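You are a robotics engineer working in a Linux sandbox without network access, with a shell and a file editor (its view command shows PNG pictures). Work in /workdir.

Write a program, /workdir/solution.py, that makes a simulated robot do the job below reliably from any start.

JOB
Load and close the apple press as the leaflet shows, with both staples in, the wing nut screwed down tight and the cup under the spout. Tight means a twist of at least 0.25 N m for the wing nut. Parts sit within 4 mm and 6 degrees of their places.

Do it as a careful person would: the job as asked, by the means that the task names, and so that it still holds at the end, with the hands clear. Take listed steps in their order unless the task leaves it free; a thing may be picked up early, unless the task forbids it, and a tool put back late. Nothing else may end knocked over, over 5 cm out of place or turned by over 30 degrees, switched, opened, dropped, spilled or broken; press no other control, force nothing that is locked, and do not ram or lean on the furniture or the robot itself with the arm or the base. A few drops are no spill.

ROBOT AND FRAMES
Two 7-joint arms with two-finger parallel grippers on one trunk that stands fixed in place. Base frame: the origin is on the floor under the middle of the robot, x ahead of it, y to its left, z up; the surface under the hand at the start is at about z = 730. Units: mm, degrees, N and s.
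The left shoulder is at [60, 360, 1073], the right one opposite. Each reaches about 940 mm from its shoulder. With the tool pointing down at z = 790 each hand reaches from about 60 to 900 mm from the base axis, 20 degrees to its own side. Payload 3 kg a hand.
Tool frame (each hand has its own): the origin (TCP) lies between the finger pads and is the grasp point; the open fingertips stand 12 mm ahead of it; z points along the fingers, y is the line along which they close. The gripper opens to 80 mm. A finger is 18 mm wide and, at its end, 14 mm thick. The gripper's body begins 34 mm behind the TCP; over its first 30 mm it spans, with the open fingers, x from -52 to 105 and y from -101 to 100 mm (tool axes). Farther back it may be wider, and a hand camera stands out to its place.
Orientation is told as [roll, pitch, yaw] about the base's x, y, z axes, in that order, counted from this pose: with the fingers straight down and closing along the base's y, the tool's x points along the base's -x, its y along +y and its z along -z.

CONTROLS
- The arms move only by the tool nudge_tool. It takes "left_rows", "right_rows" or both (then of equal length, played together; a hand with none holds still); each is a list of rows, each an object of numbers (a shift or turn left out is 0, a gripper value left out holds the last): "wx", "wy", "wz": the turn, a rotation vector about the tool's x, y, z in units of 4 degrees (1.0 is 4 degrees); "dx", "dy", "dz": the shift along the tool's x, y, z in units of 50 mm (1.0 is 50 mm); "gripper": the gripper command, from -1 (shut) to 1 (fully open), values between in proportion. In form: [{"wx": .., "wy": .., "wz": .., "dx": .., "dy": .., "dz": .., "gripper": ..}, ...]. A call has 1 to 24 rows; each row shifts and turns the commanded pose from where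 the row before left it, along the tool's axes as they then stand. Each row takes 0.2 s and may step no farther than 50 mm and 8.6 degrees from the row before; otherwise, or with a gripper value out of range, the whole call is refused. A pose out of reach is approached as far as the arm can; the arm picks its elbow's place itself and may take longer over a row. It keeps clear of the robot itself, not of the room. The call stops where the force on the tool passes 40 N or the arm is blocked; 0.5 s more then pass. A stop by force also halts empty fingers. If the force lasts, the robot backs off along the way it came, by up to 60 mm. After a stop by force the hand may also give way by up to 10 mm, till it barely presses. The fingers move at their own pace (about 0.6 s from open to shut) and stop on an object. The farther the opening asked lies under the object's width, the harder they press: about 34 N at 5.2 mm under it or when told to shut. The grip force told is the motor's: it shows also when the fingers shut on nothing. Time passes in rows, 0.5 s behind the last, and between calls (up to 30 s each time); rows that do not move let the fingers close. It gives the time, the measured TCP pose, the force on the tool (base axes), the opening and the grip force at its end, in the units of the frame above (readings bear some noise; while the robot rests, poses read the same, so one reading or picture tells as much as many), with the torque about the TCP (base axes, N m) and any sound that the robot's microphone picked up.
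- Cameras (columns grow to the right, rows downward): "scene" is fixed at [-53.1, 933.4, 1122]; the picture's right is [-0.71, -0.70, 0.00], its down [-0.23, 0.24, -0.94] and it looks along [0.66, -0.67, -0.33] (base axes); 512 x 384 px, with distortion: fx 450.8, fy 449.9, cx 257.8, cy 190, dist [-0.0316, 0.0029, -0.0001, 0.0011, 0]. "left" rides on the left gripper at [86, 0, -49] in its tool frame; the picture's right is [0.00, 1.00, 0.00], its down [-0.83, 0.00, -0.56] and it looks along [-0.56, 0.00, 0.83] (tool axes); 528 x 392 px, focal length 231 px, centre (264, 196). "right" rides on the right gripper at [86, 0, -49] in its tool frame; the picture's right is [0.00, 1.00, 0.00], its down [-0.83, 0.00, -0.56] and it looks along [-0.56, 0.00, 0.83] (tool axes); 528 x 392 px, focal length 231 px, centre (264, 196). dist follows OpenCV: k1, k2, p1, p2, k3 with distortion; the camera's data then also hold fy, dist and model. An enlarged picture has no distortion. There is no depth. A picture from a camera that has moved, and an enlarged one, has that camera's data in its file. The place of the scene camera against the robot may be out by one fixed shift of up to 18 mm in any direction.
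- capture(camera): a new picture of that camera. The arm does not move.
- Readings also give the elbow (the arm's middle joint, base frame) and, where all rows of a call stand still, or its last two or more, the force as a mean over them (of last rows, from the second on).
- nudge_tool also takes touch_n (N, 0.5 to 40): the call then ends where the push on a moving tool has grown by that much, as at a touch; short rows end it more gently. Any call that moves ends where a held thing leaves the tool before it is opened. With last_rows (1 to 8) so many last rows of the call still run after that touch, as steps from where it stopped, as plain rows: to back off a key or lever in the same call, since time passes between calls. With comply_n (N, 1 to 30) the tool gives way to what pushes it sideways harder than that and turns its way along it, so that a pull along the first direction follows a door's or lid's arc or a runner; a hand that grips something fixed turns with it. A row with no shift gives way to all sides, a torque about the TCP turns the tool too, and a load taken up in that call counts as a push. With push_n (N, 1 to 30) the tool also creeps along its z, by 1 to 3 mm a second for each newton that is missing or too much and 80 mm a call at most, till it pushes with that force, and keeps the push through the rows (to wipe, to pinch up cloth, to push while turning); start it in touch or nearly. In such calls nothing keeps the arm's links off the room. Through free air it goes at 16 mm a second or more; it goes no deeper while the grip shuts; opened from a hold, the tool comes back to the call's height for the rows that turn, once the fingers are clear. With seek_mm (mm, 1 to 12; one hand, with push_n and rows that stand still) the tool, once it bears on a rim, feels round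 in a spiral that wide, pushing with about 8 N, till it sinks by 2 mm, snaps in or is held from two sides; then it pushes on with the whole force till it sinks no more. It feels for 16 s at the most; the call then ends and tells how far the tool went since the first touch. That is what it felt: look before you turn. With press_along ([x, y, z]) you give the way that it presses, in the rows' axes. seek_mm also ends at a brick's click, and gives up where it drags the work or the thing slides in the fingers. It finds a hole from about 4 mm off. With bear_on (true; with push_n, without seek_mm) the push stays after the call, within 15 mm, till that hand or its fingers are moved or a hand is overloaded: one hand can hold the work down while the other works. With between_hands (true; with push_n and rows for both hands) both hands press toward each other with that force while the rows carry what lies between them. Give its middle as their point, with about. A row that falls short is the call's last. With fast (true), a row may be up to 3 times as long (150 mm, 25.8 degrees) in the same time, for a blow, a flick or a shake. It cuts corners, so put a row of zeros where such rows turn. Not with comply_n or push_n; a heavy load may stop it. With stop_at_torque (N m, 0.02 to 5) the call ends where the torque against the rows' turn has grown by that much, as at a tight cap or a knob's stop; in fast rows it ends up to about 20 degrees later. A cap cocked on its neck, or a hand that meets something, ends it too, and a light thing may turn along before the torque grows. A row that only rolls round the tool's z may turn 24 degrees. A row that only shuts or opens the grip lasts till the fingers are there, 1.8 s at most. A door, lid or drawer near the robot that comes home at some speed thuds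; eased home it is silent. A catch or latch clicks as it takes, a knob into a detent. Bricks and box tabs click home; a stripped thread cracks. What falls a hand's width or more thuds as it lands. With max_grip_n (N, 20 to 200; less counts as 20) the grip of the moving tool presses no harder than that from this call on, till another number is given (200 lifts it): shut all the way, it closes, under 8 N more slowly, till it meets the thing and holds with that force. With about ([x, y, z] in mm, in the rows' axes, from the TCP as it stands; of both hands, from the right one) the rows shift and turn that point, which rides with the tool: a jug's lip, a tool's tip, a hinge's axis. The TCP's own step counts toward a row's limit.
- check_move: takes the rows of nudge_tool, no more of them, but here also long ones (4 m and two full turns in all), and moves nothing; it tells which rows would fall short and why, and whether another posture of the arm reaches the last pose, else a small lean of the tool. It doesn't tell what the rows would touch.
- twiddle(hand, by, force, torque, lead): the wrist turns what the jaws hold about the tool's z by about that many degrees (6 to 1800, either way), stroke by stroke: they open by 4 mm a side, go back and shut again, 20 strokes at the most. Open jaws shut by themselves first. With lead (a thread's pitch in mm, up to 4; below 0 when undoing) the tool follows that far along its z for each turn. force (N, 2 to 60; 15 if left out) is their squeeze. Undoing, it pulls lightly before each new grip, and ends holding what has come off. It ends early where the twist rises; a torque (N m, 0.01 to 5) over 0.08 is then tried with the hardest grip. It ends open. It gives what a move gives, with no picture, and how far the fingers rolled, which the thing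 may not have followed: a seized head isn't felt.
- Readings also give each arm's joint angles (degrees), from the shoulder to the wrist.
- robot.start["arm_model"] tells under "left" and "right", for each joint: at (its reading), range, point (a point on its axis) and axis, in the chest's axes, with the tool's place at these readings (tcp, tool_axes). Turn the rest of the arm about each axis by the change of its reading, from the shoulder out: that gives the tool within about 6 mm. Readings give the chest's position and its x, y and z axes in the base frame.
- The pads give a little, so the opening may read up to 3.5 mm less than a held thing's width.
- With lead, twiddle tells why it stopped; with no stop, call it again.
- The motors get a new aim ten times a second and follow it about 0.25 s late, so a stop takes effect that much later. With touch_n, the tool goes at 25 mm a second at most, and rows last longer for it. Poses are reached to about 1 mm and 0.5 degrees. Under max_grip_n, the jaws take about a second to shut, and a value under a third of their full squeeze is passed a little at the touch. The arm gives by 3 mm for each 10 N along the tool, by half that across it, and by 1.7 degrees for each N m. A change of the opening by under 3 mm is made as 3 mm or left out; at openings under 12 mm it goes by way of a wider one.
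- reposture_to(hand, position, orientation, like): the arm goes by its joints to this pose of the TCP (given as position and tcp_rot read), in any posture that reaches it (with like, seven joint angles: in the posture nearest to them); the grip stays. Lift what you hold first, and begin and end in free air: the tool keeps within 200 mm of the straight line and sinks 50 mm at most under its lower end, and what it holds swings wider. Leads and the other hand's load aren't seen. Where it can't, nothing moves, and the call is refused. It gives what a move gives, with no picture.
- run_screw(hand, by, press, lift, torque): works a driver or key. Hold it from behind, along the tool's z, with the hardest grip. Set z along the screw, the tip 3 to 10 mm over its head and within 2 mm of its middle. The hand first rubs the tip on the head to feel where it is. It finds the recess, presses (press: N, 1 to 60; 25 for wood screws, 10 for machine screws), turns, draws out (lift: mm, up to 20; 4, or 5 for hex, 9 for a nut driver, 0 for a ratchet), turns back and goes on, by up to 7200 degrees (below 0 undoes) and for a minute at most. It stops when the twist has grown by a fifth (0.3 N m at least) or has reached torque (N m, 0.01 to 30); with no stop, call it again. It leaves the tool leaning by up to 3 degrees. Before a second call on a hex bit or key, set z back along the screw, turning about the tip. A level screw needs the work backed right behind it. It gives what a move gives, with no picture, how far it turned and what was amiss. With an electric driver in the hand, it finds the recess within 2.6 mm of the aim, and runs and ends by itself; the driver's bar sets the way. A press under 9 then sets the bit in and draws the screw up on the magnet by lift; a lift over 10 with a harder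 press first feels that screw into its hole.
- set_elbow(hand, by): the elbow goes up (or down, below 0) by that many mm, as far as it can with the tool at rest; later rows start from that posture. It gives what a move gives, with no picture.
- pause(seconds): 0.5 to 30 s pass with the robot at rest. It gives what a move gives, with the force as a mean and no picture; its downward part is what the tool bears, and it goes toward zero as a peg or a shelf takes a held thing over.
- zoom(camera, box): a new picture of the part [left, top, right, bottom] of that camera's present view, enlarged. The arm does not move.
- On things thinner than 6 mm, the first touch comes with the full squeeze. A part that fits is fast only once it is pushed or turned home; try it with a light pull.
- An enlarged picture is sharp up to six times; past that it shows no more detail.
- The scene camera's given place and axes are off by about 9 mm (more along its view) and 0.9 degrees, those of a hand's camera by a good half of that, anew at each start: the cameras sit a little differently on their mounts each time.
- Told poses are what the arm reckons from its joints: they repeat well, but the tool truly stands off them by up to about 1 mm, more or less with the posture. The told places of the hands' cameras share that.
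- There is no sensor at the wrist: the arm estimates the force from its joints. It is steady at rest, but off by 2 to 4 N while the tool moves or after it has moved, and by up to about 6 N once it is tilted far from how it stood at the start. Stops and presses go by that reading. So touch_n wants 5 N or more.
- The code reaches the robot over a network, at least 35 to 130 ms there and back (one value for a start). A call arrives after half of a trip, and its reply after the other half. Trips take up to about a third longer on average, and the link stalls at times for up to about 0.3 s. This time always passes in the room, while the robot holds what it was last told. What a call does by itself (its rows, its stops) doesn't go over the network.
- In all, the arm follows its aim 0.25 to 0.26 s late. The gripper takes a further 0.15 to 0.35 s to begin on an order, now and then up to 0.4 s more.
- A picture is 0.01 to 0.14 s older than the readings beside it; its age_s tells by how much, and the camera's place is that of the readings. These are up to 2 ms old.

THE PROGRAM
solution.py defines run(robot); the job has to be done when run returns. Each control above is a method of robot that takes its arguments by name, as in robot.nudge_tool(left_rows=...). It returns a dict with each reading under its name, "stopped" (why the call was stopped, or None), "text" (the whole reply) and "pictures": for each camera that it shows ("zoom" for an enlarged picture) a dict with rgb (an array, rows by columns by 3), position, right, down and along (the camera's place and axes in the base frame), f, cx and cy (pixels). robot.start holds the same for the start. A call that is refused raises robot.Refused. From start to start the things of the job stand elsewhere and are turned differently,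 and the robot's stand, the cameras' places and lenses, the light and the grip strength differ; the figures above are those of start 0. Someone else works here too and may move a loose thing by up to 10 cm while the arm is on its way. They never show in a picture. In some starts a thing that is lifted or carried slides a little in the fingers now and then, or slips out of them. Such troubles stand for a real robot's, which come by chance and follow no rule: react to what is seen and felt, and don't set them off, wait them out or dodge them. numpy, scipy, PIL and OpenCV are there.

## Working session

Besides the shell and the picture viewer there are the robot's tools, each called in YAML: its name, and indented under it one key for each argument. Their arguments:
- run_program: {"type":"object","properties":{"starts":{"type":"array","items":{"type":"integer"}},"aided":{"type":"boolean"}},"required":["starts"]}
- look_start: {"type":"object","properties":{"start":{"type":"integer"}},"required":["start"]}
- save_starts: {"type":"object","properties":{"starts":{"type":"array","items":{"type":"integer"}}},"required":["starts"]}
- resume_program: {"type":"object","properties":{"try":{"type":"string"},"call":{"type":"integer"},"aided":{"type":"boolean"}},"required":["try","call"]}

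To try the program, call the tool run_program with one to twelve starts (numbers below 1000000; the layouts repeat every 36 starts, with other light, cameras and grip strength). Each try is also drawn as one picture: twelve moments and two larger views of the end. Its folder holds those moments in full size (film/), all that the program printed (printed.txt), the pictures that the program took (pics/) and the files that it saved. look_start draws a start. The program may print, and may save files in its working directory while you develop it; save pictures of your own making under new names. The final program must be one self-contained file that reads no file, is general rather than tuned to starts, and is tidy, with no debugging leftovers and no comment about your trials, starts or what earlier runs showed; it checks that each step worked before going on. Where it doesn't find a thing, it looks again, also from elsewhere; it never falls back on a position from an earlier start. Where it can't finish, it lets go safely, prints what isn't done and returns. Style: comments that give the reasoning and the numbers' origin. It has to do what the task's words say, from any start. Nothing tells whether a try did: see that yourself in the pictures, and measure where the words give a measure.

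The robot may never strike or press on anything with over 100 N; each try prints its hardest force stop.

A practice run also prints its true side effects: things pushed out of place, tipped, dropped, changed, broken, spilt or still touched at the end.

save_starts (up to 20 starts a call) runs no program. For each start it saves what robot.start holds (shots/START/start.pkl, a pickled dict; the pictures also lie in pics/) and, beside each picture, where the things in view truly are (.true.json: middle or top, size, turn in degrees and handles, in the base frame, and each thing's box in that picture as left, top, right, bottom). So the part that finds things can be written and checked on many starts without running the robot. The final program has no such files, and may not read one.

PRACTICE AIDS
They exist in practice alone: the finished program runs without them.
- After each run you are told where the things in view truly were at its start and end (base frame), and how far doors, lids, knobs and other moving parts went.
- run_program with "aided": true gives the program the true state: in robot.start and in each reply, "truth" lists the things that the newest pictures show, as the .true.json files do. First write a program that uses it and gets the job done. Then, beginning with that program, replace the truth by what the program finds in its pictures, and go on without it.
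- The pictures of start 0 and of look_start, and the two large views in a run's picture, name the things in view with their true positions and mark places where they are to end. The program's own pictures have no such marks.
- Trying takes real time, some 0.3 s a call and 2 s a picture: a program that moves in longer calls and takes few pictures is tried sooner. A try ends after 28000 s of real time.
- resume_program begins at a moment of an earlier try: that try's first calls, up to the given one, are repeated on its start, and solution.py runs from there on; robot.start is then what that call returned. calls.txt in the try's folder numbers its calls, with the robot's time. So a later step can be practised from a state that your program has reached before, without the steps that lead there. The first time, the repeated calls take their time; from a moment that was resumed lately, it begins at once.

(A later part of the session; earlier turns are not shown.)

run_program:
  starts: [360,361,362,363,364,365,366,367,368,369,370,371]

```text
start 360: the program ran to its end; ended at 1107 s after 738 calls; force stops 0; side effects: none; picture: runs/063_start360/film.png
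truly, at the start (base frame, mm): press stand middle [591.0, 139.0, 854.0], turned -92.0 degrees; basket half middle [393.0, 391.0, 774.0], turned 170.0 degrees; pomace bag middle [857.0, 457.0, 767.0], turned -70.0 degrees; press board middle [636.0, -147.0, 744.0], turned -75.0 degrees; basket staple middle [658.0, 661.0, 764.0], turned -58.0 degrees; press block middle [526.0, -132.0, 741.0], turned 173.0 degrees; press block middle [413.0, 106.0, 741.0], turned 165.0 degrees; basket half middle [858.0, 221.0, 774.0], turned -102.0 degrees; pomace bag middle [652.0, 436.0, 767.0], turned 105.0 degrees; press board middle [747.0, -122.0, 744.0], turned -90.0 degrees; basket staple middle [605.0, 628.0, 764.0], turned -58.0 degrees; press block middle [350.0, -44.0, 741.0], turned 17.0 degrees; press block middle [597.0, -281.0, 741.0], turned -96.0 degrees; thrust plate middle [504.0, -362.0, 740.0], turned 175.0 degrees; juice cup middle [368.0, 652.0, 752.0], turned -159.0 degrees; wing nut middle [647.0, -375.0, 745.0], turned -33.0 degrees
truly, at the end (base frame, mm): press stand middle [591.0, 139.0, 854.0], turned -92.0 degrees; basket half middle [549.0, 181.0, 850.0], turned 88.0 degrees; press board middle [629.0, 177.0, 898.0], turned -92.0 degrees; basket staple middle [589.0, 85.0, 880.0], turned -93.0 degrees; press block middle [594.0, 220.0, 907.0], turned 88.0 degrees; press block middle [624.0, 178.0, 929.0], turned 178.0 degrees; basket half middle [636.0, 177.0, 850.0], turned -92.0 degrees; pomace bag middle [549.0, 181.0, 847.0], turned 88.0 degrees; press board middle [556.0, 181.0, 898.0], turned 88.0 degrees; press block middle [563.0, 181.0, 929.0], turned -2.0 degrees; press block middle [591.0, 139.0, 907.0], turned -92.0 degrees;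 thrust plate middle [593.0, 180.0, 950.0], turned 169.0 degrees; juice cup middle [588.0, 33.0, 770.0], turned 109.0 degrees; wing nut middle [593.0, 179.0, 975.0], turned -138.0 degrees
The press is loaded and closed, the wing nut is tight and the cup is under the spout.

start 361: the program ran to its end; ended at 1506 s after 941 calls; force stops 0; side effects: none; picture: runs/063_start361/film.png
truly, at the start (base frame, mm): press stand middle [622.0, 283.0, 854.0], turned 170.0 degrees; basket half middle [358.0, 509.0, 774.0], turned -170.0 degrees; pomace bag middle [737.0, 524.0, 767.0], turned -86.0 degrees; press board middle [646.0, 16.0, 744.0], turned -80.0 degrees; basket staple middle [683.0, 808.0, 764.0], turned -58.0 degrees; press block middle [317.0, -50.0, 741.0], turned 135.0 degrees; press block middle [365.0, 156.0, 741.0], turned -39.0 degrees; basket half middle [591.0, 578.0, 774.0], turned -100.0 degrees; pomace bag middle [847.0, 700.0, 767.0], turned -62.0 degrees; press board middle [746.0, 56.0, 744.0], turned -89.0 degrees; basket staple middle [630.0, 775.0, 764.0], turned -58.0 degrees; press block middle [519.0, -45.0, 741.0], turned 63.0 degrees; press block middle [495.0, -177.0, 741.0], turned -86.0 degrees; thrust plate middle [526.0, 66.0, 740.0], turned 99.0 degrees; juice cup middle [332.0, 734.0, 752.0], turned 168.0 degrees; wing nut middle [755.0, -141.0, 745.0], turned -64.0 degrees
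truly, at the end (base frame, mm): press stand middle [622.0, 283.0, 854.0], turned 170.0 degrees; basket half middle [654.0, 233.0, 850.0], turned 170.0 degrees; pomace bag middle [669.0, 319.0, 847.0], turned -9.0 degrees; press board middle [668.0, 313.0, 898.0], turned -9.0 degrees; basket staple middle [756.0, 260.0, 880.0], turned 171.0 degrees; press block middle [658.0, 246.0, 929.0], turned 81.0 degrees; press block middle [667.0, 304.0, 929.0], turned -99.0 degrees; basket half middle [669.0, 318.0, 850.0], turned -10.0 degrees; pomace bag middle [655.0, 233.0, 847.0], turned 171.0 degrees; press board middle [655.0, 240.0, 898.0], turned 171.0 degrees; basket staple middle [569.0, 291.0, 880.0], turned -10.0 degrees; press block middle [623.0, 282.0, 907.0], turned -9.0 degrees; press block middle [702.0, 269.0, 907.0], turned -9.0 degrees; thrust plate middle [662.0, 275.0, 950.0], turned 90.0 degrees; juice cup middle [519.0, 301.0, 770.0], turned -142.0 degrees; wing nut middle [662.0, 276.0, 975.0], turned -51.0 degrees
Looking again: the staple slipped out of the fingers.
Looking again: the board slipped out of the fingers.
Looking again: the wing nut does not show where it was.
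The press is loaded and closed, the wing nut is tight and the cup is under the spout.

start 362: the program ran to its end; ended at 1203 s after 804 calls; force stops 0; side effects: none; picture: runs/063_start362/film.png
truly, at the start (base frame, mm): press stand middle [646.0, 155.0, 854.0], turned 179.0 degrees; basket half middle [436.0, 598.0, 774.0], turned -107.0 degrees; pomace bag middle [787.0, 400.0, 767.0], turned -32.0 degrees; press board middle [631.0, -114.0, 744.0], turned -96.0 degrees; basket staple middle [702.0, 701.0, 764.0], turned -68.0 degrees; press block middle [314.0, 176.0, 741.0], turned -150.0 degrees; press block middle [478.0, -56.0, 741.0], turned -143.0 degrees; basket half middle [601.0, 457.0, 774.0], turned -80.0 degrees; pomace bag middle [896.0, 547.0, 767.0], turned 178.0 degrees; press board middle [752.0, -64.0, 744.0], turned -99.0 degrees; basket staple middle [645.0, 677.0, 764.0], turned -68.0 degrees; press block middle [422.0, 59.0, 741.0], turned 17.0 degrees; press block middle [512.0, -192.0, 741.0], turned 168.0 degrees; thrust plate middle [649.0, -270.0, 740.0], turned -155.0 degrees; juice cup middle [312.0, 286.0, 752.0], turned -169.0 degrees; wing nut middle [765.0, -281.0, 745.0], turned 69.0 degrees
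truly, at the end (base frame, mm): press stand middle [646.0, 155.0, 854.0], turned 179.0 degrees; basket half middle [687.0, 111.0, 850.0], turned 179.0 degrees; pomace bag middle [688.0, 198.0, 847.0], turned -3.0 degrees; press board middle [688.0, 118.0, 898.0], turned 179.0 degrees; basket staple middle [782.0, 155.0, 880.0], turned 179.0 degrees; press block middle [647.0, 155.0, 907.0], turned 180.0 degrees; press block middle [687.0, 185.0, 929.0], turned -90.0 degrees; basket half middle [687.0, 198.0, 850.0], turned 0.0 degrees; pomace bag middle [686.0, 110.0, 847.0], turned 179.0 degrees; press board middle [687.0, 192.0, 898.0], turned 0.0 degrees; basket staple middle [593.0, 156.0, 880.0], turned 0.0 degrees; press block middle [727.0, 155.0, 907.0], turned 1.0 degrees; press block middle [688.0, 126.0, 929.0], turned -90.0 degrees; thrust plate middle [687.0, 155.0, 950.0], turned -158.0 degrees; juice cup middle [540.0, 157.0, 770.0], turned 159.0 degrees; wing nut middle [686.0, 154.0, 975.0], turned 9.0 degrees
Looking again: a block seems to have been pushed out of its place.
The press is loaded and closed, the wing nut is tight and the cup is under the spout.

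start 363: the program ran to its end; ended at 1411 s after 836 calls; force stops 0; side effects: none; picture: runs/063_start363/film.png
truly, at the start (base frame, mm): press stand middle [405.0, 205.0, 854.0], turned 171.0 degrees; basket half middle [409.0, 539.0, 774.0], turned -81.0 degrees; pomace bag middle [876.0, 292.0, 767.0], turned -150.0 degrees; press board middle [643.0, -98.0, 744.0], turned -99.0 degrees; basket staple middle [677.0, 644.0, 764.0], turned -96.0 degrees; press block middle [385.0, -64.0, 741.0], turned 169.0 degrees; press block middle [671.0, -249.0, 741.0], turned 137.0 degrees; basket half middle [594.0, 468.0, 774.0], turned -115.0 degrees; pomace bag middle [792.0, 487.0, 767.0], turned 94.0 degrees; press board middle [764.0, -52.0, 744.0], turned -88.0 degrees; basket staple middle [615.0, 651.0, 764.0], turned -96.0 degrees; press block middle [625.0, 99.0, 741.0], turned -175.0 degrees; press block middle [385.0, -220.0, 741.0], turned 164.0 degrees; thrust plate middle [551.0, -292.0, 740.0], turned 153.0 degrees; juice cup middle [590.0, 786.0, 752.0], turned 38.0 degrees; wing nut middle [769.0, -270.0, 745.0], turned -82.0 degrees
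truly, at the end (base frame, mm): press stand middle [405.0, 205.0, 854.0], turned 171.0 degrees; basket half middle [451.0, 243.0, 850.0], turned -9.0 degrees; press board middle [439.0, 163.0, 898.0], turned 171.0 degrees; basket staple middle [538.0, 185.0, 880.0], turned 172.0 degrees; press block middle [405.0, 206.0, 907.0], turned 171.0 degrees; press block middle [440.0, 170.0, 929.0], turned 81.0 degrees; basket half middle [438.0, 156.0, 850.0], turned 171.0 degrees; pomace bag middle [437.0, 157.0, 847.0], turned 171.0 degrees; press board middle [450.0, 238.0, 898.0], turned -9.0 degrees; basket staple middle [350.0, 213.0, 880.0], turned 172.0 degrees; press block middle [484.0, 193.0, 907.0], turned 171.0 degrees; press block middle [449.0, 230.0, 929.0], turned -99.0 degrees; thrust plate middle [445.0, 200.0, 950.0], turned 148.0 degrees; juice cup middle [300.0, 222.0, 770.0], turned 32.0 degrees; wing nut middle [444.0, 199.0, 975.0], turned -111.0 degrees
Looking again: the basket half does not show where it was.
Looking again: the board slipped out of the fingers.
Looking again: the cup slipped out of the fingers.
The press is loaded and closed, the wing nut is tight and the cup is under the spout.

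start 364: the program ran to its end; ended at 1221 s after 776 calls; force stops 0; side effects: none; picture: runs/063_start364/film.png
truly, at the start (base frame, mm): press stand middle [578.0, 83.0, 854.0], turned -8.0 degrees; basket half middle [476.0, 340.0, 774.0], turned -44.0 degrees; pomace bag middle [847.0, 301.0, 767.0], turned -122.0 degrees; press board middle [627.0, -148.0, 744.0], turned -88.0 degrees; basket staple middle [643.0, 548.0, 764.0], turned -115.0 degrees; press block middle [525.0, -172.0, 741.0], turned 131.0 degrees; press block middle [744.0, -363.0, 741.0], turned 160.0 degrees; basket half middle [693.0, 336.0, 774.0], turned -88.0 degrees; pomace bag middle [884.0, 513.0, 767.0], turned -14.0 degrees; press board middle [720.0, -167.0, 744.0], turned -93.0 degrees; basket staple middle [587.0, 574.0, 764.0], turned -115.0 degrees; press block middle [308.0, -5.0, 741.0], turned 148.0 degrees; press block middle [436.0, -321.0, 741.0], turned -92.0 degrees; thrust plate middle [634.0, -315.0, 740.0], turned -101.0 degrees; juice cup middle [408.0, 527.0, 752.0], turned 153.0 degrees; wing nut middle [619.0, -470.0, 745.0], turned 175.0 degrees
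truly, at the end (base frame, mm): press stand middle [578.0, 83.0, 854.0], turned -8.0 degrees; basket half middle [545.0, 131.0, 850.0], turned -8.0 degrees; pomace bag middle [533.0, 45.0, 847.0], turned 173.0 degrees; press board middle [534.0, 51.0, 898.0], turned 172.0 degrees; basket staple middle [633.0, 74.0, 880.0], turned 172.0 degrees; press block middle [578.0, 83.0, 907.0], turned 172.0 degrees; press block middle [543.0, 119.0, 929.0], turned 82.0 degrees; basket half middle [532.0, 45.0, 850.0], turned 172.0 degrees; pomace bag middle [545.0, 132.0, 847.0], turned -8.0 degrees; press board middle [544.0, 125.0, 898.0], turned -8.0 degrees; basket staple middle [445.0, 102.0, 880.0], turned 172.0 degrees; press block middle [499.0, 95.0, 907.0], turned 171.0 degrees; press block middle [534.0, 59.0, 929.0], turned -98.0 degrees; thrust plate middle [539.0, 88.0, 950.0], turned -105.0 degrees; juice cup middle [682.0, 69.0, 770.0], turned 144.0 degrees; wing nut middle [538.0, 89.0, 975.0], turned 133.0 degrees
Looking again: the block does not lie in the fingers as it was gripped.
The press is loaded and closed, the wing nut is tight and the cup is under the spout.

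start 365: the program ran to its end; ended at 1121 s after 730 calls; force stops 0; side effects: none; picture: runs/063_start365/film.png
truly, at the start (base frame, mm): press stand middle [554.0, 282.0, 854.0], turned -87.0 degrees; basket half middle [339.0, 667.0, 774.0], turned 100.0 degrees; pomace bag middle [838.0, 520.0, 767.0], turned 18.0 degrees; press board middle [642.0, 12.0, 744.0], turned -97.0 degrees; basket staple middle [578.0, 765.0, 764.0], turned -98.0 degrees; press block middle [542.0, 26.0, 741.0], turned -143.0 degrees; press block middle [396.0, -179.0, 741.0], turned 113.0 degrees; basket half middle [641.0, 588.0, 774.0], turned -103.0 degrees; pomace bag middle [827.0, 705.0, 767.0], turned -97.0 degrees; press board middle [755.0, 22.0, 744.0], turned -89.0 degrees; basket staple middle [517.0, 774.0, 764.0], turned -98.0 degrees; press block middle [362.0, 54.0, 741.0], turned 34.0 degrees; press block middle [547.0, -113.0, 741.0], turned -173.0 degrees; thrust plate middle [656.0, -151.0, 740.0], turned -125.0 degrees; juice cup middle [591.0, 859.0, 752.0], turned -90.0 degrees; wing nut middle [804.0, -211.0, 745.0], turned -74.0 degrees
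truly, at the end (base frame, mm): press stand middle [554.0, 282.0, 854.0], turned -87.0 degrees; basket half middle [508.0, 319.0, 850.0], turned 94.0 degrees; pomace bag middle [508.0, 320.0, 847.0], turned 93.0 degrees; press board middle [588.0, 324.0, 898.0], turned -87.0 degrees; press block middle [547.0, 362.0, 907.0], turned -87.0 degrees; press block middle [552.0, 283.0, 907.0], turned 93.0 degrees; basket half middle [595.0, 325.0, 850.0], turned -86.0 degrees; pomace bag middle [595.0, 325.0, 847.0], turned -87.0 degrees; press board middle [514.0, 319.0, 898.0], turned 93.0 degrees; basket staple middle [558.0, 227.0, 880.0], turned -87.0 degrees; press block middle [581.0, 324.0, 929.0], turned 4.0 degrees; press block middle [521.0, 320.0, 929.0], turned -176.0 degrees; thrust plate middle [552.0, 322.0, 950.0], turned -121.0 degrees; juice cup middle [560.0, 176.0, 770.0], turned -56.0 degrees; wing nut middle [551.0, 322.0, 975.0], turned 164.0 degrees
The press is loaded and closed, the wing nut is tight and the cup is under the spout.

start 366: the program ran to its end; ended at 1135 s after 711 calls; force stops 0; side effects: none; picture: runs/063_start366/film.png
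truly, at the start (base frame, mm): press stand middle [432.0, 158.0, 854.0], turned -175.0 degrees; basket half middle [487.0, 496.0, 774.0], turned 102.0 degrees; pomace bag middle [822.0, 455.0, 767.0], turned -177.0 degrees; press board middle [584.0, -123.0, 744.0], turned -100.0 degrees; basket staple middle [651.0, 650.0, 764.0], turned -90.0 degrees; press block middle [570.0, 1.0, 741.0], turned -99.0 degrees; press block middle [746.0, -84.0, 741.0], turned 63.0 degrees; basket half middle [644.0, 443.0, 774.0], turned -87.0 degrees; pomace bag middle [773.0, 577.0, 767.0], turned -127.0 degrees; press board middle [805.0, 250.0, 744.0], turned 11.0 degrees; basket staple middle [589.0, 650.0, 764.0], turned -90.0 degrees; press block middle [729.0, 96.0, 741.0], turned -23.0 degrees; press block middle [386.0, -70.0, 741.0], turned -99.0 degrees; thrust plate middle [561.0, -319.0, 740.0], turned 93.0 degrees; juice cup middle [395.0, 699.0, 752.0], turned 50.0 degrees; wing nut middle [743.0, -234.0, 745.0], turned -108.0 degrees
truly, at the end (base frame, mm): press stand middle [431.0, 157.0, 854.0], turned -175.0 degrees; basket half middle [467.0, 203.0, 850.0], turned 5.0 degrees; pomace bag middle [473.0, 115.0, 847.0], turned -175.0 degrees; press board middle [474.0, 122.0, 898.0], turned -176.0 degrees; basket staple middle [565.0, 167.0, 880.0], turned -175.0 degrees; press block middle [511.0, 161.0, 907.0], turned 5.0 degrees; press block middle [431.0, 156.0, 907.0], turned 5.0 degrees; basket half middle [474.0, 115.0, 850.0], turned -175.0 degrees; pomace bag middle [467.0, 202.0, 847.0], turned 5.0 degrees; press board middle [467.0, 197.0, 898.0], turned 5.0 degrees; basket staple middle [376.0, 150.0, 880.0], turned -175.0 degrees; press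 block middle [473.0, 128.0, 929.0], turned 95.0 degrees; press block middle [468.0, 188.0, 929.0], turned -85.0 degrees; thrust plate middle [471.0, 159.0, 950.0], turned 97.0 degrees; juice cup middle [326.0, 148.0, 770.0], turned -67.0 degrees; wing nut middle [471.0, 160.0, 975.0], turned 137.0 degrees
The press is loaded and closed, the wing nut is tight and the cup is under the spout.

start 367: the program ran to its end; ended at 1295 s after 824 calls; force stops 0; side effects: none; picture: runs/063_start367/film.png
truly, at the start (base frame, mm): press stand middle [585.0, 135.0, 854.0], turned -90.0 degrees; basket half middle [378.0, 217.0, 774.0], turned -103.0 degrees; pomace bag middle [773.0, 344.0, 767.0], turned 75.0 degrees; press board middle [640.0, -149.0, 744.0], turned -86.0 degrees; basket staple middle [701.0, 645.0, 764.0], turned -69.0 degrees; press block middle [321.0, -80.0, 741.0], turned -110.0 degrees; press block middle [432.0, -206.0, 741.0], turned -90.0 degrees; basket half middle [564.0, 418.0, 774.0], turned -66.0 degrees; pomace bag middle [832.0, 595.0, 767.0], turned -31.0 degrees; press board middle [747.0, -149.0, 744.0], turned -97.0 degrees; basket staple middle [643.0, 623.0, 764.0], turned -69.0 degrees; press block middle [517.0, -115.0, 741.0], turned 132.0 degrees; press block middle [497.0, -272.0, 741.0], turned 92.0 degrees; thrust plate middle [659.0, -289.0, 740.0], turned -95.0 degrees; juice cup middle [309.0, 528.0, 752.0], turned 26.0 degrees; wing nut middle [766.0, -333.0, 745.0], turned 120.0 degrees
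truly, at the end (base frame, mm): press stand middle [585.0, 135.0, 854.0], turned -90.0 degrees; basket half middle [628.0, 175.0, 850.0], turned -90.0 degrees; pomace bag middle [540.0, 175.0, 847.0], turned 90.0 degrees; press board middle [621.0, 176.0, 898.0], turned -90.0 degrees; basket staple middle [584.0, 270.0, 880.0], turned -90.0 degrees; press block middle [583.0, 215.0, 907.0], turned -90.0 degrees; press block middle [585.0, 135.0, 907.0], turned -89.0 degrees; basket half middle [541.0, 175.0, 850.0], turned 90.0 degrees; press board middle [548.0, 175.0, 898.0], turned 91.0 degrees; basket staple middle [585.0, 80.0, 880.0], turned -90.0 degrees; press block middle [555.0, 174.0, 929.0], turned -179.0 degrees; press block middle [615.0, 175.0, 929.0], turned -180.0 degrees; thrust plate middle [585.0, 176.0, 950.0], turned -125.0 degrees; juice cup middle [586.0, 30.0, 770.0], turned -31.0 degrees; wing nut middle [585.0, 175.0, 975.0], turned 46.0 degrees
Looking again: the basket half does not show where it was.
Looking again: the basket half slipped out of the fingers.
The press is loaded and closed, the wing nut is tight and the cup is under the spout.

start 368: the program ran to its end; ended at 1071 s after 719 calls; force stops 0; side effects: none; picture: runs/063_start368/film.png
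truly, at the start (base frame, mm): press stand middle [594.0, 193.0, 854.0], turned 94.0 degrees; basket half middle [352.0, 468.0, 774.0], turned -164.0 degrees; pomace bag middle [919.0, 243.0, 767.0], turned 151.0 degrees; press board middle [615.0, -119.0, 744.0], turned -78.0 degrees; basket staple middle [671.0, 673.0, 764.0], turned -89.0 degrees; press block middle [424.0, 37.0, 741.0], turned 15.0 degrees; press block middle [467.0, -165.0, 741.0], turned 90.0 degrees; basket half middle [593.0, 484.0, 774.0], turned -85.0 degrees; pomace bag middle [793.0, 603.0, 767.0], turned -17.0 degrees; press board middle [725.0, -65.0, 744.0], turned -87.0 degrees; basket staple middle [609.0, 672.0, 764.0], turned -89.0 degrees; press block middle [537.0, -12.0, 741.0], turned 90.0 degrees; press block middle [481.0, -256.0, 741.0], turned -174.0 degrees; thrust plate middle [578.0, -347.0, 740.0], turned -124.0 degrees; juice cup middle [433.0, 591.0, 752.0], turned -156.0 degrees; wing nut middle [730.0, -235.0, 745.0], turned 112.0 degrees
truly, at the end (base frame, mm): press stand middle [593.0, 193.0, 854.0], turned 94.0 degrees; basket half middle [640.0, 158.0, 850.0], turned -86.0 degrees; pomace bag middle [553.0, 150.0, 847.0], turned 94.0 degrees; press board middle [633.0, 157.0, 898.0], turned -86.0 degrees; basket staple middle [589.0, 248.0, 880.0], turned -85.0 degrees; press block middle [592.0, 193.0, 907.0], turned 94.0 degrees; press block middle [599.0, 113.0, 907.0], turned 94.0 degrees; basket half middle [553.0, 151.0, 850.0], turned 95.0 degrees; pomace bag middle [640.0, 155.0, 847.0], turned -86.0 degrees; press board middle [559.0, 152.0, 898.0], turned 95.0 degrees; basket staple middle [603.0, 59.0, 880.0], turned -86.0 degrees; press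 block middle [566.0, 151.0, 929.0], turned -175.0 degrees; press block middle [626.0, 156.0, 929.0], turned -176.0 degrees; thrust plate middle [596.0, 153.0, 950.0], turned -153.0 degrees; juice cup middle [586.0, 299.0, 770.0], turned -153.0 degrees; wing nut middle [596.0, 153.0, 975.0], turned 35.0 degrees
The press is loaded and closed, the wing nut is tight and the cup is under the spout.

start 369: the program ran to its end; ended at 1577 s after 986 calls; force stops 1, the hardest at 40 N; side effects: none; picture: runs/063_start369/film.png
truly, at the start (base frame, mm): press stand middle [624.0, 239.0, 854.0], turned -88.0 degrees; basket half middle [387.0, 500.0, 774.0], turned -114.0 degrees; pomace bag middle [833.0, 381.0, 767.0], turned 90.0 degrees; press board middle [644.0, -21.0, 744.0], turned -103.0 degrees; basket staple middle [624.0, 743.0, 764.0], turned -79.0 degrees; press block middle [427.0, 142.0, 741.0], turned -81.0 degrees; press block middle [436.0, -87.0, 741.0], turned -89.0 degrees; basket half middle [582.0, 537.0, 774.0], turned -85.0 degrees; pomace bag middle [774.0, 606.0, 767.0], turned 76.0 degrees; press board middle [763.0, -14.0, 744.0], turned -94.0 degrees; basket staple middle [563.0, 730.0, 764.0], turned -79.0 degrees; press block middle [392.0, 21.0, 741.0], turned 70.0 degrees; press block middle [373.0, -178.0, 741.0], turned -27.0 degrees; thrust plate middle [615.0, -262.0, 740.0], turned -94.0 degrees; juice cup middle [401.0, 679.0, 752.0], turned -59.0 degrees; wing nut middle [758.0, -300.0, 745.0], turned -57.0 degrees
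truly, at the end (base frame, mm): press stand middle [624.0, 238.0, 854.0], turned -88.0 degrees; basket half middle [666.0, 279.0, 850.0], turned -88.0 degrees; press board middle [660.0, 279.0, 898.0], turned -88.0 degrees; basket staple middle [620.0, 373.0, 880.0], turned -87.0 degrees; press block middle [623.0, 238.0, 907.0], turned -88.0 degrees; press block middle [621.0, 319.0, 907.0], turned -88.0 degrees; basket half middle [580.0, 277.0, 850.0], turned 92.0 degrees; pomace bag middle [581.0, 277.0, 847.0], turned 91.0 degrees; press board middle [585.0, 277.0, 898.0], turned 93.0 degrees; basket staple middle [627.0, 183.0, 880.0], turned -88.0 degrees; press block middle [653.0, 279.0, 929.0], turned 2.0 degrees; press block middle [592.0, 278.0, 929.0], turned 3.0 degrees; thrust plate middle [622.0, 278.0, 950.0], turned -95.0 degrees; juice cup middle [627.0, 132.0, 770.0], turned -115.0 degrees; wing nut middle [623.0, 278.0, 975.0], turned -155.0 degrees
Looking again: the left hand touched something on its way to the basket half.
Looking again: the board slipped out of the fingers.
Looking again: the wing nut slipped out of the fingers.
Looking again: the left hand ended 61 mm short (stopped in row 3 (left hand): the force on the tool passed its limit at 40 N (the readings are from after the stop); the commanded pose is now the measured one).
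Looking again: the wing nut does not lie in the fingers as it was gripped.
The press is loaded and closed, the wing nut is tight and the cup is under the spout.

start 370: the program ran to its end; ended at 1270 s after 796 calls; force stops 0; side effects: none; picture: runs/063_start370/film.png
truly, at the start (base frame, mm): press stand middle [566.0, 254.0, 854.0], turned -6.0 degrees; basket half middle [447.0, 475.0, 774.0], turned -176.0 degrees; pomace bag middle [866.0, 421.0, 767.0], turned 8.0 degrees; press board middle [690.0, -59.0, 744.0], turned -91.0 degrees; basket staple middle [725.0, 727.0, 764.0], turned -84.0 degrees; press block middle [498.0, 62.0, 741.0], turned -119.0 degrees; press block middle [536.0, -63.0, 741.0], turned -83.0 degrees; basket half middle [554.0, 601.0, 774.0], turned -8.0 degrees; pomace bag middle [855.0, 655.0, 767.0], turned -47.0 degrees; press board middle [799.0, -25.0, 744.0], turned -95.0 degrees; basket staple middle [664.0, 720.0, 764.0], turned -84.0 degrees; press block middle [550.0, -16.0, 741.0], turned -92.0 degrees; press block middle [419.0, -153.0, 741.0], turned -28.0 degrees; thrust plate middle [713.0, -240.0, 740.0], turned 119.0 degrees; juice cup middle [498.0, 735.0, 752.0], turned -17.0 degrees; wing nut middle [818.0, -202.0, 745.0], turned -93.0 degrees
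truly, at the end (base frame, mm): press stand middle [566.0, 254.0, 854.0], turned -6.0 degrees; basket half middle [521.0, 215.0, 850.0], turned 174.0 degrees; pomace bag middle [531.0, 301.0, 847.0], turned -6.0 degrees; press board middle [530.0, 295.0, 898.0], turned -6.0 degrees; basket staple middle [621.0, 247.0, 880.0], turned 174.0 degrees; press block middle [566.0, 254.0, 907.0], turned -6.0 degrees; press block middle [529.0, 287.0, 929.0], turned 85.0 degrees; basket half middle [531.0, 302.0, 850.0], turned -6.0 degrees; pomace bag middle [521.0, 215.0, 847.0], turned 175.0 degrees; press board middle [522.0, 221.0, 898.0], turned 174.0 degrees; basket staple middle [432.0, 268.0, 880.0], turned -6.0 degrees; press block middle [524.0, 227.0, 929.0], turned -96.0 degrees; press block middle [487.0, 262.0, 907.0], turned -6.0 degrees; thrust plate middle [527.0, 258.0, 950.0], turned 137.0 degrees; juice cup middle [672.0, 243.0, 770.0], turned -52.0 degrees; wing nut middle [526.0, 258.0, 975.0], turned -169.0 degrees
Looking again: the bag slipped out of the fingers.
Looking again: the block does not show where it was.
The press is loaded and closed, the wing nut is tight and the cup is under the spout.

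start 371: the program ran to its end; ended at 1086 s after 717 calls; force stops 0; side effects: none; picture: runs/063_start371/film.png
truly, at the start (base frame, mm): press stand middle [585.0, 77.0, 854.0], turned -90.0 degrees; basket half middle [331.0, 348.0, 774.0], turned -73.0 degrees; pomace bag middle [772.0, 131.0, 767.0], turned 97.0 degrees; press board middle [637.0, -200.0, 744.0], turned -82.0 degrees; basket staple middle [614.0, 600.0, 764.0], turned -58.0 degrees; press block middle [515.0, -122.0, 741.0], turned -89.0 degrees; press block middle [442.0, -203.0, 741.0], turned -99.0 degrees; basket half middle [584.0, 374.0, 774.0], turned -98.0 degrees; pomace bag middle [810.0, 457.0, 767.0], turned 97.0 degrees; press board middle [747.0, -172.0, 744.0], turned -90.0 degrees; basket staple middle [561.0, 568.0, 764.0], turned -58.0 degrees; press block middle [371.0, -5.0, 741.0], turned -165.0 degrees; press block middle [443.0, -298.0, 741.0], turned 159.0 degrees; thrust plate middle [641.0, -402.0, 740.0], turned 10.0 degrees; juice cup middle [773.0, 262.0, 752.0], turned 52.0 degrees; wing nut middle [735.0, -352.0, 745.0], turned -92.0 degrees
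truly, at the end (base frame, mm): press stand middle [585.0, 77.0, 854.0], turned -90.0 degrees; basket half middle [541.0, 117.0, 850.0], turned 90.0 degrees; pomace bag middle [628.0, 117.0, 847.0], turned -89.0 degrees; press board middle [548.0, 118.0, 898.0], turned 91.0 degrees; basket staple middle [584.0, 22.0, 880.0], turned -90.0 degrees; press block middle [585.0, 157.0, 907.0], turned -90.0 degrees; basket half middle [628.0, 117.0, 850.0], turned -90.0 degrees; pomace bag middle [541.0, 117.0, 847.0], turned 90.0 degrees; press block middle [584.0, 76.0, 907.0], turned -90.0 degrees; press block middle [555.0, 117.0, 929.0], turned -180.0 degrees; thrust plate middle [585.0, 116.0, 950.0], turned 10.0 degrees; juice cup middle [585.0, -29.0, 770.0], turned -38.0 degrees; wing nut middle [584.0, 117.0, 975.0], turned -175.0 degrees
The press is loaded and closed, the wing nut is tight and the cup is under the spout.
```

```bash
cd /workdir && cat tmp/e2.py && export OMP_NUM_THREADS=1 OPENBLAS_NUM_THREADS=1 && python tmp/e2.py <<'EOF'
360 S591 139 -92 H549 181 88 B629 177 -92 T589 85 -93 L594 220 88 U624 178 178 H636 177 -92 G549 181 88 B556 181 88 U563 181 -2 L591 139 -92 P593 180 C588 33 N593 179
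361 S622 283 170 H654 233 170 G669 319 -9 B668 313 -9 T756 260 171 U658 246 81 U667 304 -99 H669 318 -10 G655 233 171 B655 240 171 T569 291 -10 L623 282 -9 L702 269 -9 P662 275 C519 301 N662 276
362 S646 155 179 H687 111 179 G688 198 -3 B688 118 179 T782 155 179 L647 155 180 U687 185 -90 H687 198 0 G686 110 179 B687 192 0 T593 156 0 L727 155 1 U688 126 -90 P687 155 C540 157 N686 154
363 S405 205 171 H451 243 -9 B439 163 171 T538 185 172 L405 206 171 U440 170 81 H438 156 171 G437 157 171 B450 238 -9 T350 213 172 L484 193 171 U449 230 -99 P445 200 C300 222 N444 199
364 S578 83 -8 H545 131 -8 G533 45 173 B534 51 172 T633 74 172 L578 83 172 U543 119 82 H532 45 172 G545 132 -8 B544 125 -8 T445 102 172 L499 95 171 U534 59 -98 P539 88 C682 69 N538 89
365 S554 282 -87 H508 319 94 G508 320 93 B588 324 -87 L547 362 -87 L552 283 93 H595 325 -86 G595 325 -87 B514 319 93 T558 227 -87 U581 324 4 U521 320 -176 P552 322 C560 176 N551 322
366 S431 157 -175 H467 203 5 G473 115 -175 B474 122 -176 T565 167 -175 L511 161 5 L431 156 5 H474 115 -175 G467 202 5 B467 197 5 T376 150 -175 U473 128 95 U468 188 -85 P471 159 C326 148 N471 160
367 S585 135 -90 H628 175 -90 G540 175 90 B621 176 -90 T584 270 -90 L583 215 -90 L585 135 -89 H541 175 90 B548 175 91 T585 80 -90 U555 174 -179 U615 175 -180 P585 176 C586 30 N585 175
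368 S593 193 94 H640 158 -86 G553 150 94 B633 157 -86 T589 248 -85 L592 193 94 L599 113 94 H553 151 95 G640 155 -86 B559 152 95 T603 59 -86 U566 151 -175 U626 156 -176 P596 153 C586 299 N596 153
369 S624 238 -88 H666 279 -88 B660 279 -88 T620 373 -87 L623 238 -88 L621 319 -88 H580 277 92 G581 277 91 B585 277 93 T627 183 -88 U653 279 2 U592 278 3 P622 278 C627 132 N623 278
370 S566 254 -6 H521 215 174 G531 301 -6 B530 295 -6 T621 247 174 L566 254 -6 U529 287 85 H531 302 -6 G521 215 175 B522 221 174 T432 268 -6 U524 227 -96 L487 262 -6 P527 258 C672 243 N526 258
371 S585 77 -90 H541 117 90 G628 117 -89 B548 118 91 T584 22 -90 L585 157 -90 H628 117 -90 G541 117 90 L584 76 -90 U555 117 -180 P585 116 C585 -29 N584 117
EOF
```

```text
# compact end truth on stdin: tag, then letter x y yaw ... (S stand H half G bag B board T staple L lower U upper P plate C cup N nut); heights checked by eye
import sys,re; src=open('/workdir/tmp/end.py').read(); exec(src[:src.index("if sys.argv[1]=='-'")])
K=dict(S=('press stand',854),H=('basket half',850),G=('pomace bag',847),B=('press board',898),T=('basket staple',880),L=('press block',907),U=('press block',929),P=('thrust plate',950),C=('juice cup',770),N=('wing nut',975))
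for l in sys.stdin:
    if l.strip(): report(l.split()[0],[(K[m[0]][0],[float(m[1]),float(m[2]),K[m[0]][1]],float(m[3] or 0)) for m in re.findall(r'([A-Z])(-?\d+) (-?\d+)(?: (-?\d+))?',l)])
360 n13 worst 1.6 | bag MISSING -1,-0.1 |hal 0,-0.4 -1,-0.6 |sta -1,-0.1 MISSING |boa 1,-1.0 -1,-1.3 |blo 0,-0.0 -1,0.2 -0,1.6 -1,0.6 |pla -1,0.6 |nut -0,0.6 |cup 0,0.7
361 n15 worst 1.9 | bag -1,0.0 -0,0.1 |hal -0,-0.3 -0,-1.4 |sta -1,1.3 -1,-0.6 |boa 0,-1.1 -0,-0.2 |blo -1,0.8 -1,-0.1 -2,0.2 -1,1.5 |pla -1,0.9 |nut -1,-0.1 |cup -1,0.2
362 n15 worst 3.0 | bag -1,0.8 -1,0.2,-2° |hal -2,-0.7 -0,-0.3 |sta -2,-0.1 -1,-2.4 |boa -3,-1.4 -0,0.0 |blo -1,-0.0 -1,-1.4,2° -2,-1.7 -0,-0.7 |pla -1,-0.7 |nut -0,0.3 |cup 0,-0.1
363 n14 worst 2.1 | bag 1,-1.1 MISSING |hal -0,-0.8 1,0.7 |sta 1,0.7 1,-1.1 |boa -0,-1.5 1,1.9 |blo 0,-1.0 0,-0.5 -0,-0.9 0,-1.6 |pla -0,-1.3 |nut 1,-0.2 |cup 0,-0.4
364 n15 worst 1.4 | bag 1,0.4 1,0.4 |hal 1,-1.1 -0,0.0 |sta 1,-1.3 1,0.3 |boa 0,-0.8 1,0.1 |blo 0,0.0 0,0.9 0,0.8 -0,0.1 |pla 1,-0.5 |nut -0,0.4 |cup -1,0.6
365 n14 worst 2.8 | bag -1,-0.3 -0,0.4 |hal -1,-0.8 1,0.0 |sta 0,1.1 MISSING |boa -0,-1.5 1,0.3 |blo -1,-1.9 -0,-2.8 -1,-0.8 0,-1.0 |pla -0,0.1 |nut -0,-0.9 |cup 0,0.4
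366 n15 worst 3.0 | bag 2,2.0 0,-1.8 |hal 1,1.6 0,-1.3 |sta 0,2.2 1,1.7 |boa 0,0.9 1,-1.0 |blo 0,1.0 -0,3.0 1,2.6 0,2.3 |pla -0,1.5 |nut -0,0.5 |cup -1,-0.2
367 n14 worst 2.0 | bag MISSING -0,1.5 |hal 0,-1.0 -0,-0.0 |sta 0,-0.0 0,-1.0 |boa -1,-1.7 -0,-0.7 |blo 0,-0.0 0,-2.0 0,0.0 1,0.0 |pla -1,0.0 |nut 0,0.0 |cup -1,1.0
368 n15 worst 1.9 | bag -0,-0.6 -1,0.7 |hal 1,-1.2 2,0.4 |sta 0,0.2 1,-0.6 |boa 1,-0.9 1,-0.3 |blo 0,1.0 -0,-0.4 -0,-0.1 1,-0.3 |pla -0,-0.2 |nut -0,-0.2 |cup 0,-0.4
369 n14 worst 1.9 | bag MISSING -0,-1.9 |hal 0,-0.6 -1,-1.4 |sta 0,1.1 -0,0.7 |boa 0,-0.3 -0,-0.1 |blo -0,-1.0 -1,-0.2 0,0.4 -1,-0.6 |pla -0,-0.6 |nut -0,0.4 |cup 0,-0.7
370 n15 worst 1.6 | bag 0,-0.4 -1,-0.0 |hal 0,0.1 -1,-0.5 |sta 0,-1.2 0,-0.1 |boa -0,-0.7 -0,-0.3 |blo 0,-0.0 1,-0.3 -0,-1.0 1,-1.2 |pla 1,-0.1 |nut -0,-0.2 |cup 1,0.1
371 n12 worst 1.4 | bag 0,-0.5 -0,0.5 |hal 0,-1.0 -0,-0.0 |sta 0,-1.0 MISSING |boa MISSING -1,-0.7 |blo 1,-1.0 0,0.0 MISSING -0,0.0 |pla 1,-0.0 |nut -0,-1.0 |cup 0,-0.0
```

```bash
cd /workdir && cat tmp/pp.py; ls runs/063_start371 runs/063_start371/pics | head -20; ls runs/063_start371/pics | tail -8; cat runs/063_start369/printed.txt
```

```text
# pp.py RUN cols scale name... : the program's pictures -> tmp/a.png
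import sys,cv2,numpy as np,glob
run,cols,sc=sys.argv[1],int(sys.argv[2]),float(sys.argv[3]); ims=[]
for n in sys.argv[4:]:
    f=glob.glob(f'/workdir/runs/{run}/pics/{int(n):03d}_*.png')[0]; im=cv2.resize(cv2.imread(f),(int(528*sc),int(392*sc)),interpolation=cv2.INTER_AREA)
    cv2.putText(im,f.split('/')[-1][:-4],(4,16),0,0.55,(0,255,255),2); ims.append(im)
while len(ims)%cols: ims.append(0*ims[0])
cv2.imwrite('/workdir/tmp/a.png',np.vstack([np.hstack(ims[i:i+cols]) for i in range(0,len(ims),cols)]))
runs/063_start371:
calls.txt
film
film.png
pics
printed.txt
solution.py

runs/063_start371/pics:
000_left.json
000_left.png
000_right.json
000_right.png
000_scene.json
000_scene.png
011_right.json
011_right.png
014_right.json
014_right.png
019_right.json
752_left.json
752_left.png
754_left.json
754_left.png
761_left.json
761_left.png
763_left.json
763_left.png
Looking again: the left hand touched something on its way to the basket half.
Looking again: the board slipped out of the fingers.
Looking again: the wing nut slipped out of the fingers.
Looking again: the left hand ended 61 mm short (stopped in row 3 (left hand): the force on the tool passed its limit at 40 N (the readings are from after the stop); the commanded pose is now the measured one).
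Looking again: the wing nut does not lie in the fingers as it was gripped.
The press is loaded and closed, the wing nut is tight and the cup is under the spout.
```

View /workdir/runs/063_start371/film.png

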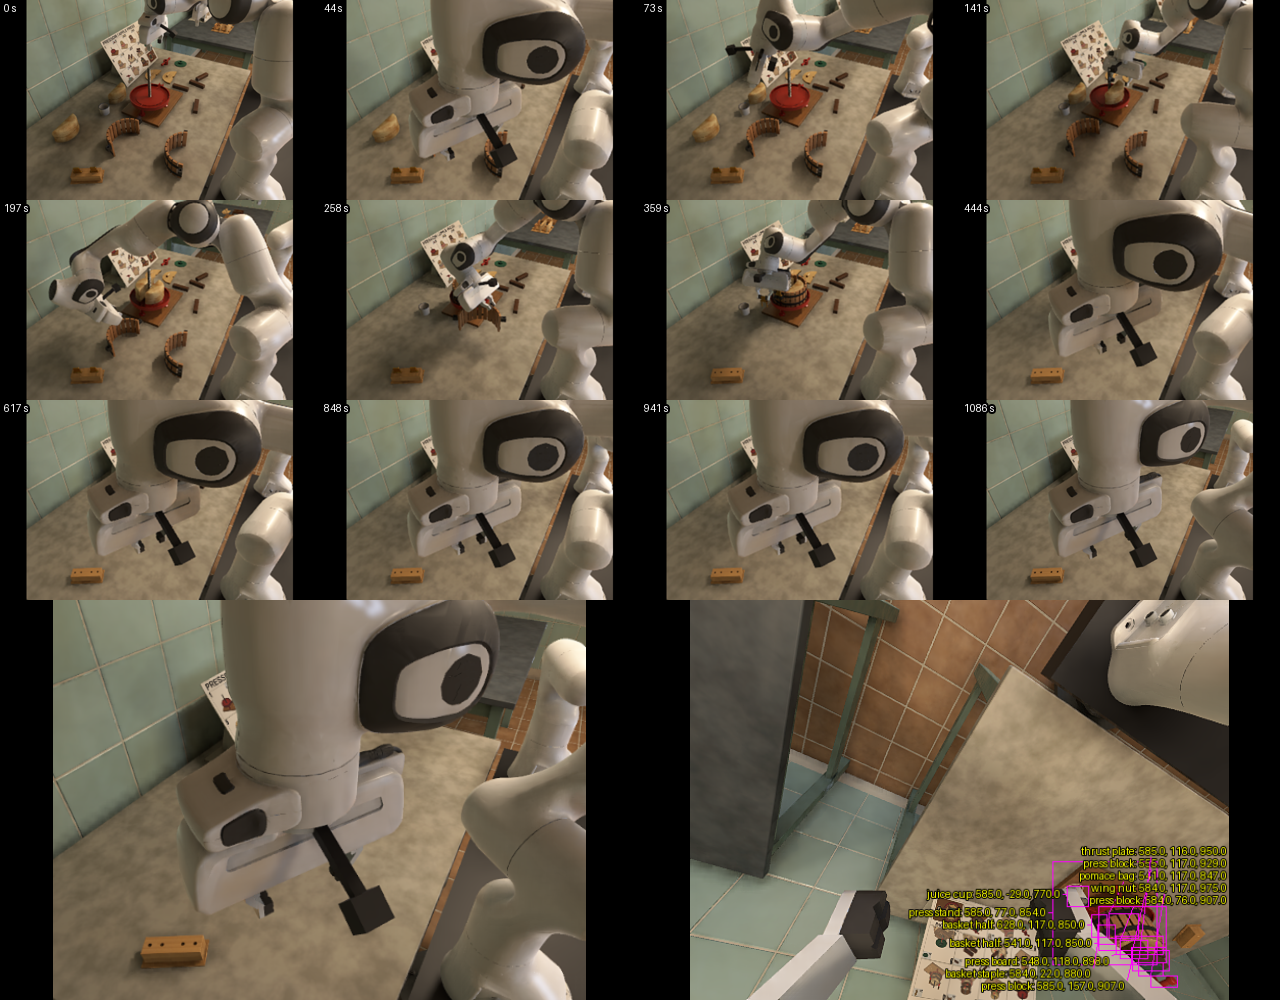

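```bash
cd /workdir && for s in 360 363 365 367 369 371; do echo $s; ls runs/063_start$s/pics | grep png | sed 's/.png//' | tr '\n' ' '; echo; done; grep -n -i "stop" runs/063_start369/calls.txt | head -20; head -5 runs/063_start369/calls.txt
```

```text
360
000_left 000_right 000_scene 011_right 014_right 019_right 024_right 029_right 039_left 043_left 046_left 051_left 056_left 066_left 073_left 076_left 087_left 089_left 098_left 100_left 108_left 114_left 117_left 123_left 125_left 134_left 136_left 148_left 153_left 156_left 165_left 167_left 175_left 177_left 187_left 193_left 197_left 204_left 212_left 214_left 221_left 225_left 228_left 237_left 240_left 249_left 251_left 259_left 265_left 268_left 275_left 277_left 292_left 294_left 301_left 306_left 309_left 318_left 320_left 335_left 337_left 342_left 348_left 351_left 358_left 360_left 368_left 370_left 380_right 386_right 389_right 396_right 398_right 406_right 408_right 419_left 423_left 427_left 432_left 434_left 439_left 441_left 448_left 455_left 459_left 465_left 467_left 476_left 478_left 487_left 493_left 497_left 503_left 505_left 512_left 514_left 521_left 527_left 531_left 539_left 541_left 546_left 548_left 557_right 563_right 567_right 572_right 574_right 579_right 581_right 587_right 591_right 594_right 599_right 601_right 608_right 620_right 632_right 644_right 655_right 667_right 676_right 688_right 701_right 710_right 719_right 732_right 758_left 764_left 767_left 773_left 775_left 782_left 784_left 
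363
000_left 000_right 000_scene 011_right 014_right 019_right 024_right 029_right 039_left 043_left 046_left 051_left 056_left 062_left 069_left 072_left 080_left 083_left 092_left 094_left 102_left 109_left 112_left 120_left 122_left 128_left 130_left 138_left 145_left 148_left 157_left 160_left 169_left 171_left 181_left 191_left 194_left 197_left 201_left 208_left 212_left 215_left 221_left 223_left 231_left 234_left 241_left 246_left 250_left 254_left 256_left 271_left 273_left 282_left 286_left 289_left 298_left 300_left 314_left 316_left 326_left 332_left 335_left 344_left 346_left 354_left 356_left 366_right 372_right 382_right 385_right 388_right 392_right 399_right 405_right 408_right 414_right 417_right 424_right 426_right 438_left 442_left 446_left 452_left 454_left 459_left 461_left 471_right 477_right 481_right 490_right 492_right 500_right 502_right 511_left 518_left 522_left 529_left 531_left 539_left 541_left 550_right 556_right 560_right 565_right 567_right 573_right 575_right 582_right 587_right 590_right 595_right 597_right 603_right 605_right 614_right 620_right 623_right 628_right 630_right 639_right 651_right 662_right 670_right 681_right 691_right 700_right 711_right 722_right 732_right 743_right 753_right 764_right 786_left 792_left 795_left 802_left 810_left 812_left 822_right 828_right 831_right 841_right 845_right 849_right 852_right 858_right 864_right 867_right 874_right 876_right 882_right 884_right 
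365
000_left 000_right 000_scene 011_right 014_right 019_right 024_right 029_right 039_left 043_left 046_left 051_left 056_left 062_left 069_left 073_left 080_left 082_left 091_left 093_left 104_left 107_left 110_left 119_left 121_left 130_left 132_left 139_left 144_left 148_left 155_left 157_left 165_left 167_left 175_left 181_left 184_left 191_left 193_left 203_left 205_left 214_left 221_left 224_left 230_left 232_left 248_left 250_left 257_left 264_left 267_left 274_left 276_left 291_left 293_left 299_left 303_left 306_left 313_left 315_left 324_left 326_left 332_left 335_left 338_left 347_left 349_left 358_left 360_left 367_left 370_left 374_left 379_left 381_left 389_left 391_left 399_left 405_left 409_left 415_left 417_left 426_left 428_left 435_left 441_left 446_left 451_left 453_left 461_left 463_left 471_left 477_left 481_left 488_left 490_left 499_left 501_left 510_left 516_left 519_left 525_left 527_left 535_left 537_left 545_right 550_right 554_right 558_right 566_right 568_right 577_left 581_left 585_left 592_left 594_left 604_left 616_left 625_left 636_left 648_left 656_left 664_left 675_left 684_left 695_left 706_left 714_left 726_left 750_left 756_left 759_left 766_left 768_left 775_left 777_left 
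367
000_left 000_right 000_scene 011_right 014_right 019_right 024_right 029_right 039_left 043_left 046_left 051_left 056_left 062_left 069_left 073_left 081_left 083_left 092_left 094_left 102_left 108_left 111_left 118_left 121_left 130_left 132_left 143_left 146_left 149_left 161_left 163_left 173_left 175_left 187_left 190_left 199_left 203_left 206_left 211_left 218_left 224_left 227_left 239_left 242_left 245_left 249_left 255_left 261_left 264_left 270_left 275_left 277_right 279_right 293_right 300_right 302_right 312_right 314_right 324_left 329_left 332_left 337_left 339_left 353_left 355_left 364_left 368_left 371_left 377_left 379_left 394_left 396_left 401_left 408_left 411_left 417_left 419_left 427_left 429_left 439_right 445_right 448_right 455_right 457_right 465_right 467_right 478_left 484_left 488_left 496_left 498_left 506_left 508_left 518_left 524_left 528_left 534_left 536_left 545_left 547_left 553_left 559_left 563_left 571_left 573_left 580_left 582_left 589_left 595_left 599_left 605_left 607_left 613_left 615_left 624_right 630_right 633_right 639_right 641_right 649_right 651_right 658_right 664_right 667_right 672_right 674_right 684_right 695_right 707_right 718_right 730_right 739_right 751_right 764_right 776_right 788_right 797_right 810_right 822_right 848_left 852_left 855_left 864_left 866_left 870_left 872_left 
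369
000_left 000_right 000_scene 009_right 013_right 018_right 023_right 028_right 038_left 042_left 045_left 050_left 055_left 063_left 070_left 073_left 082_left 085_left 094_left 096_left 1014_left 1018_left 1021_left 1028_left 1030_left 1037_left 1039_left 104_left 107_left 111_left 121_left 123_left 130_left 132_left 142_left 147_left 150_left 162_left 164_left 173_left 176_left 183_left 195_left 198_left 201_left 207_left 213_left 219_left 222_left 231_left 233_left 242_left 244_left 251_left 256_left 259_left 264_left 266_left 280_left 282_left 290_left 296_left 299_left 306_left 308_left 322_left 324_left 331_left 337_left 340_left 347_left 349_left 357_left 359_left 367_left 370_left 373_left 387_right 391_right 394_right 397_right 403_right 409_right 412_right 416_right 424_right 426_right 437_left 443_left 446_left 455_left 457_left 465_left 467_left 476_left 482_left 486_left 496_left 498_left 507_left 509_left 518_left 524_left 528_left 537_left 539_left 547_left 549_left 556_left 562_left 566_left 572_left 574_left 582_left 584_left 593_left 599_left 603_left 613_left 615_left 622_left 624_left 633_left 639_left 642_left 648_left 650_left 655_left 657_left 666_right 669_right 672_right 678_right 686_right 698_left 701_left 704_left 708_left 718_right 724_right 727_right 731_right 748_right 750_right 758_right 762_right 765_right 768_right 775_right 780_right 783_right 787_right 796_right 798_right 806_right 811_right 814_right 817_right 823_right 829_right 832_right 836_right 843_right 845_left 847_left 860_left 864_left 866_left 875_left 887_left 899_left 912_left 924_left 936_left 948_left 961_left 973_left 985_left 996_left 
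371
000_left 000_right 000_scene 011_right 014_right 019_right 024_right 029_right 039_left 043_left 046_left 051_left 056_left 062_left 066_left 069_left 078_left 080_left 086_left 088_left 097_left 101_left 105_left 113_left 115_left 124_left 126_left 137_left 141_left 144_left 151_left 153_left 163_left 165_left 173_left 178_left 181_left 190_left 193_left 202_left 204_left 212_left 218_left 221_left 226_left 228_left 243_left 245_left 253_left 259_left 262_left 271_left 273_left 288_left 290_left 300_right 306_right 309_right 316_right 318_right 327_right 329_right 336_right 340_right 343_right 350_right 352_right 360_right 362_right 372_right 378_right 382_right 389_right 391_right 399_right 401_right 412_left 416_left 420_left 429_left 431_left 439_left 441_left 451_right 454_right 458_right 463_right 466_right 473_right 475_right 485_left 492_left 496_left 503_left 505_left 511_left 513_left 523_right 529_right 532_right 537_right 539_right 548_right 550_right 557_right 563_right 566_right 571_right 573_right 581_right 592_right 604_right 616_right 628_right 639_right 652_right 664_right 677_right 689_right 701_right 714_right 734_left 740_left 743_left 752_left 754_left 761_left 763_left 
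1 1.1 s nudge_tool
2 1.9 s nudge_tool
3 2.0 s check_move
4 5.8 s nudge_tool
5 6.5 s nudge_tool
```

```bash
cd /workdir && python - <<'EOF'
import cv2,numpy as np,glob
items=[('371',763),('371',761),('371',714),('360',784),('360',732),('365',777),('360',165),('363',171),('367',175),('369',176),('365',726),('371',360)]
ims=[]
for s,n in items:
    f=glob.glob(f'runs/063_start{s}/pics/{n:03d}_*.png')[0]; im=cv2.resize(cv2.imread(f),(422,314),interpolation=cv2.INTER_AREA)
    cv2.putText(im,s+' '+f.split('/')[-1][:-4],(4,16),0,0.55,(0,255,255),2); ims.append(im)
cv2.imwrite('tmp/a.png',np.vstack([np.hstack(ims[i:i+3]) for i in range(0,12,3)]))
EOF
```

```text
(no output)
```

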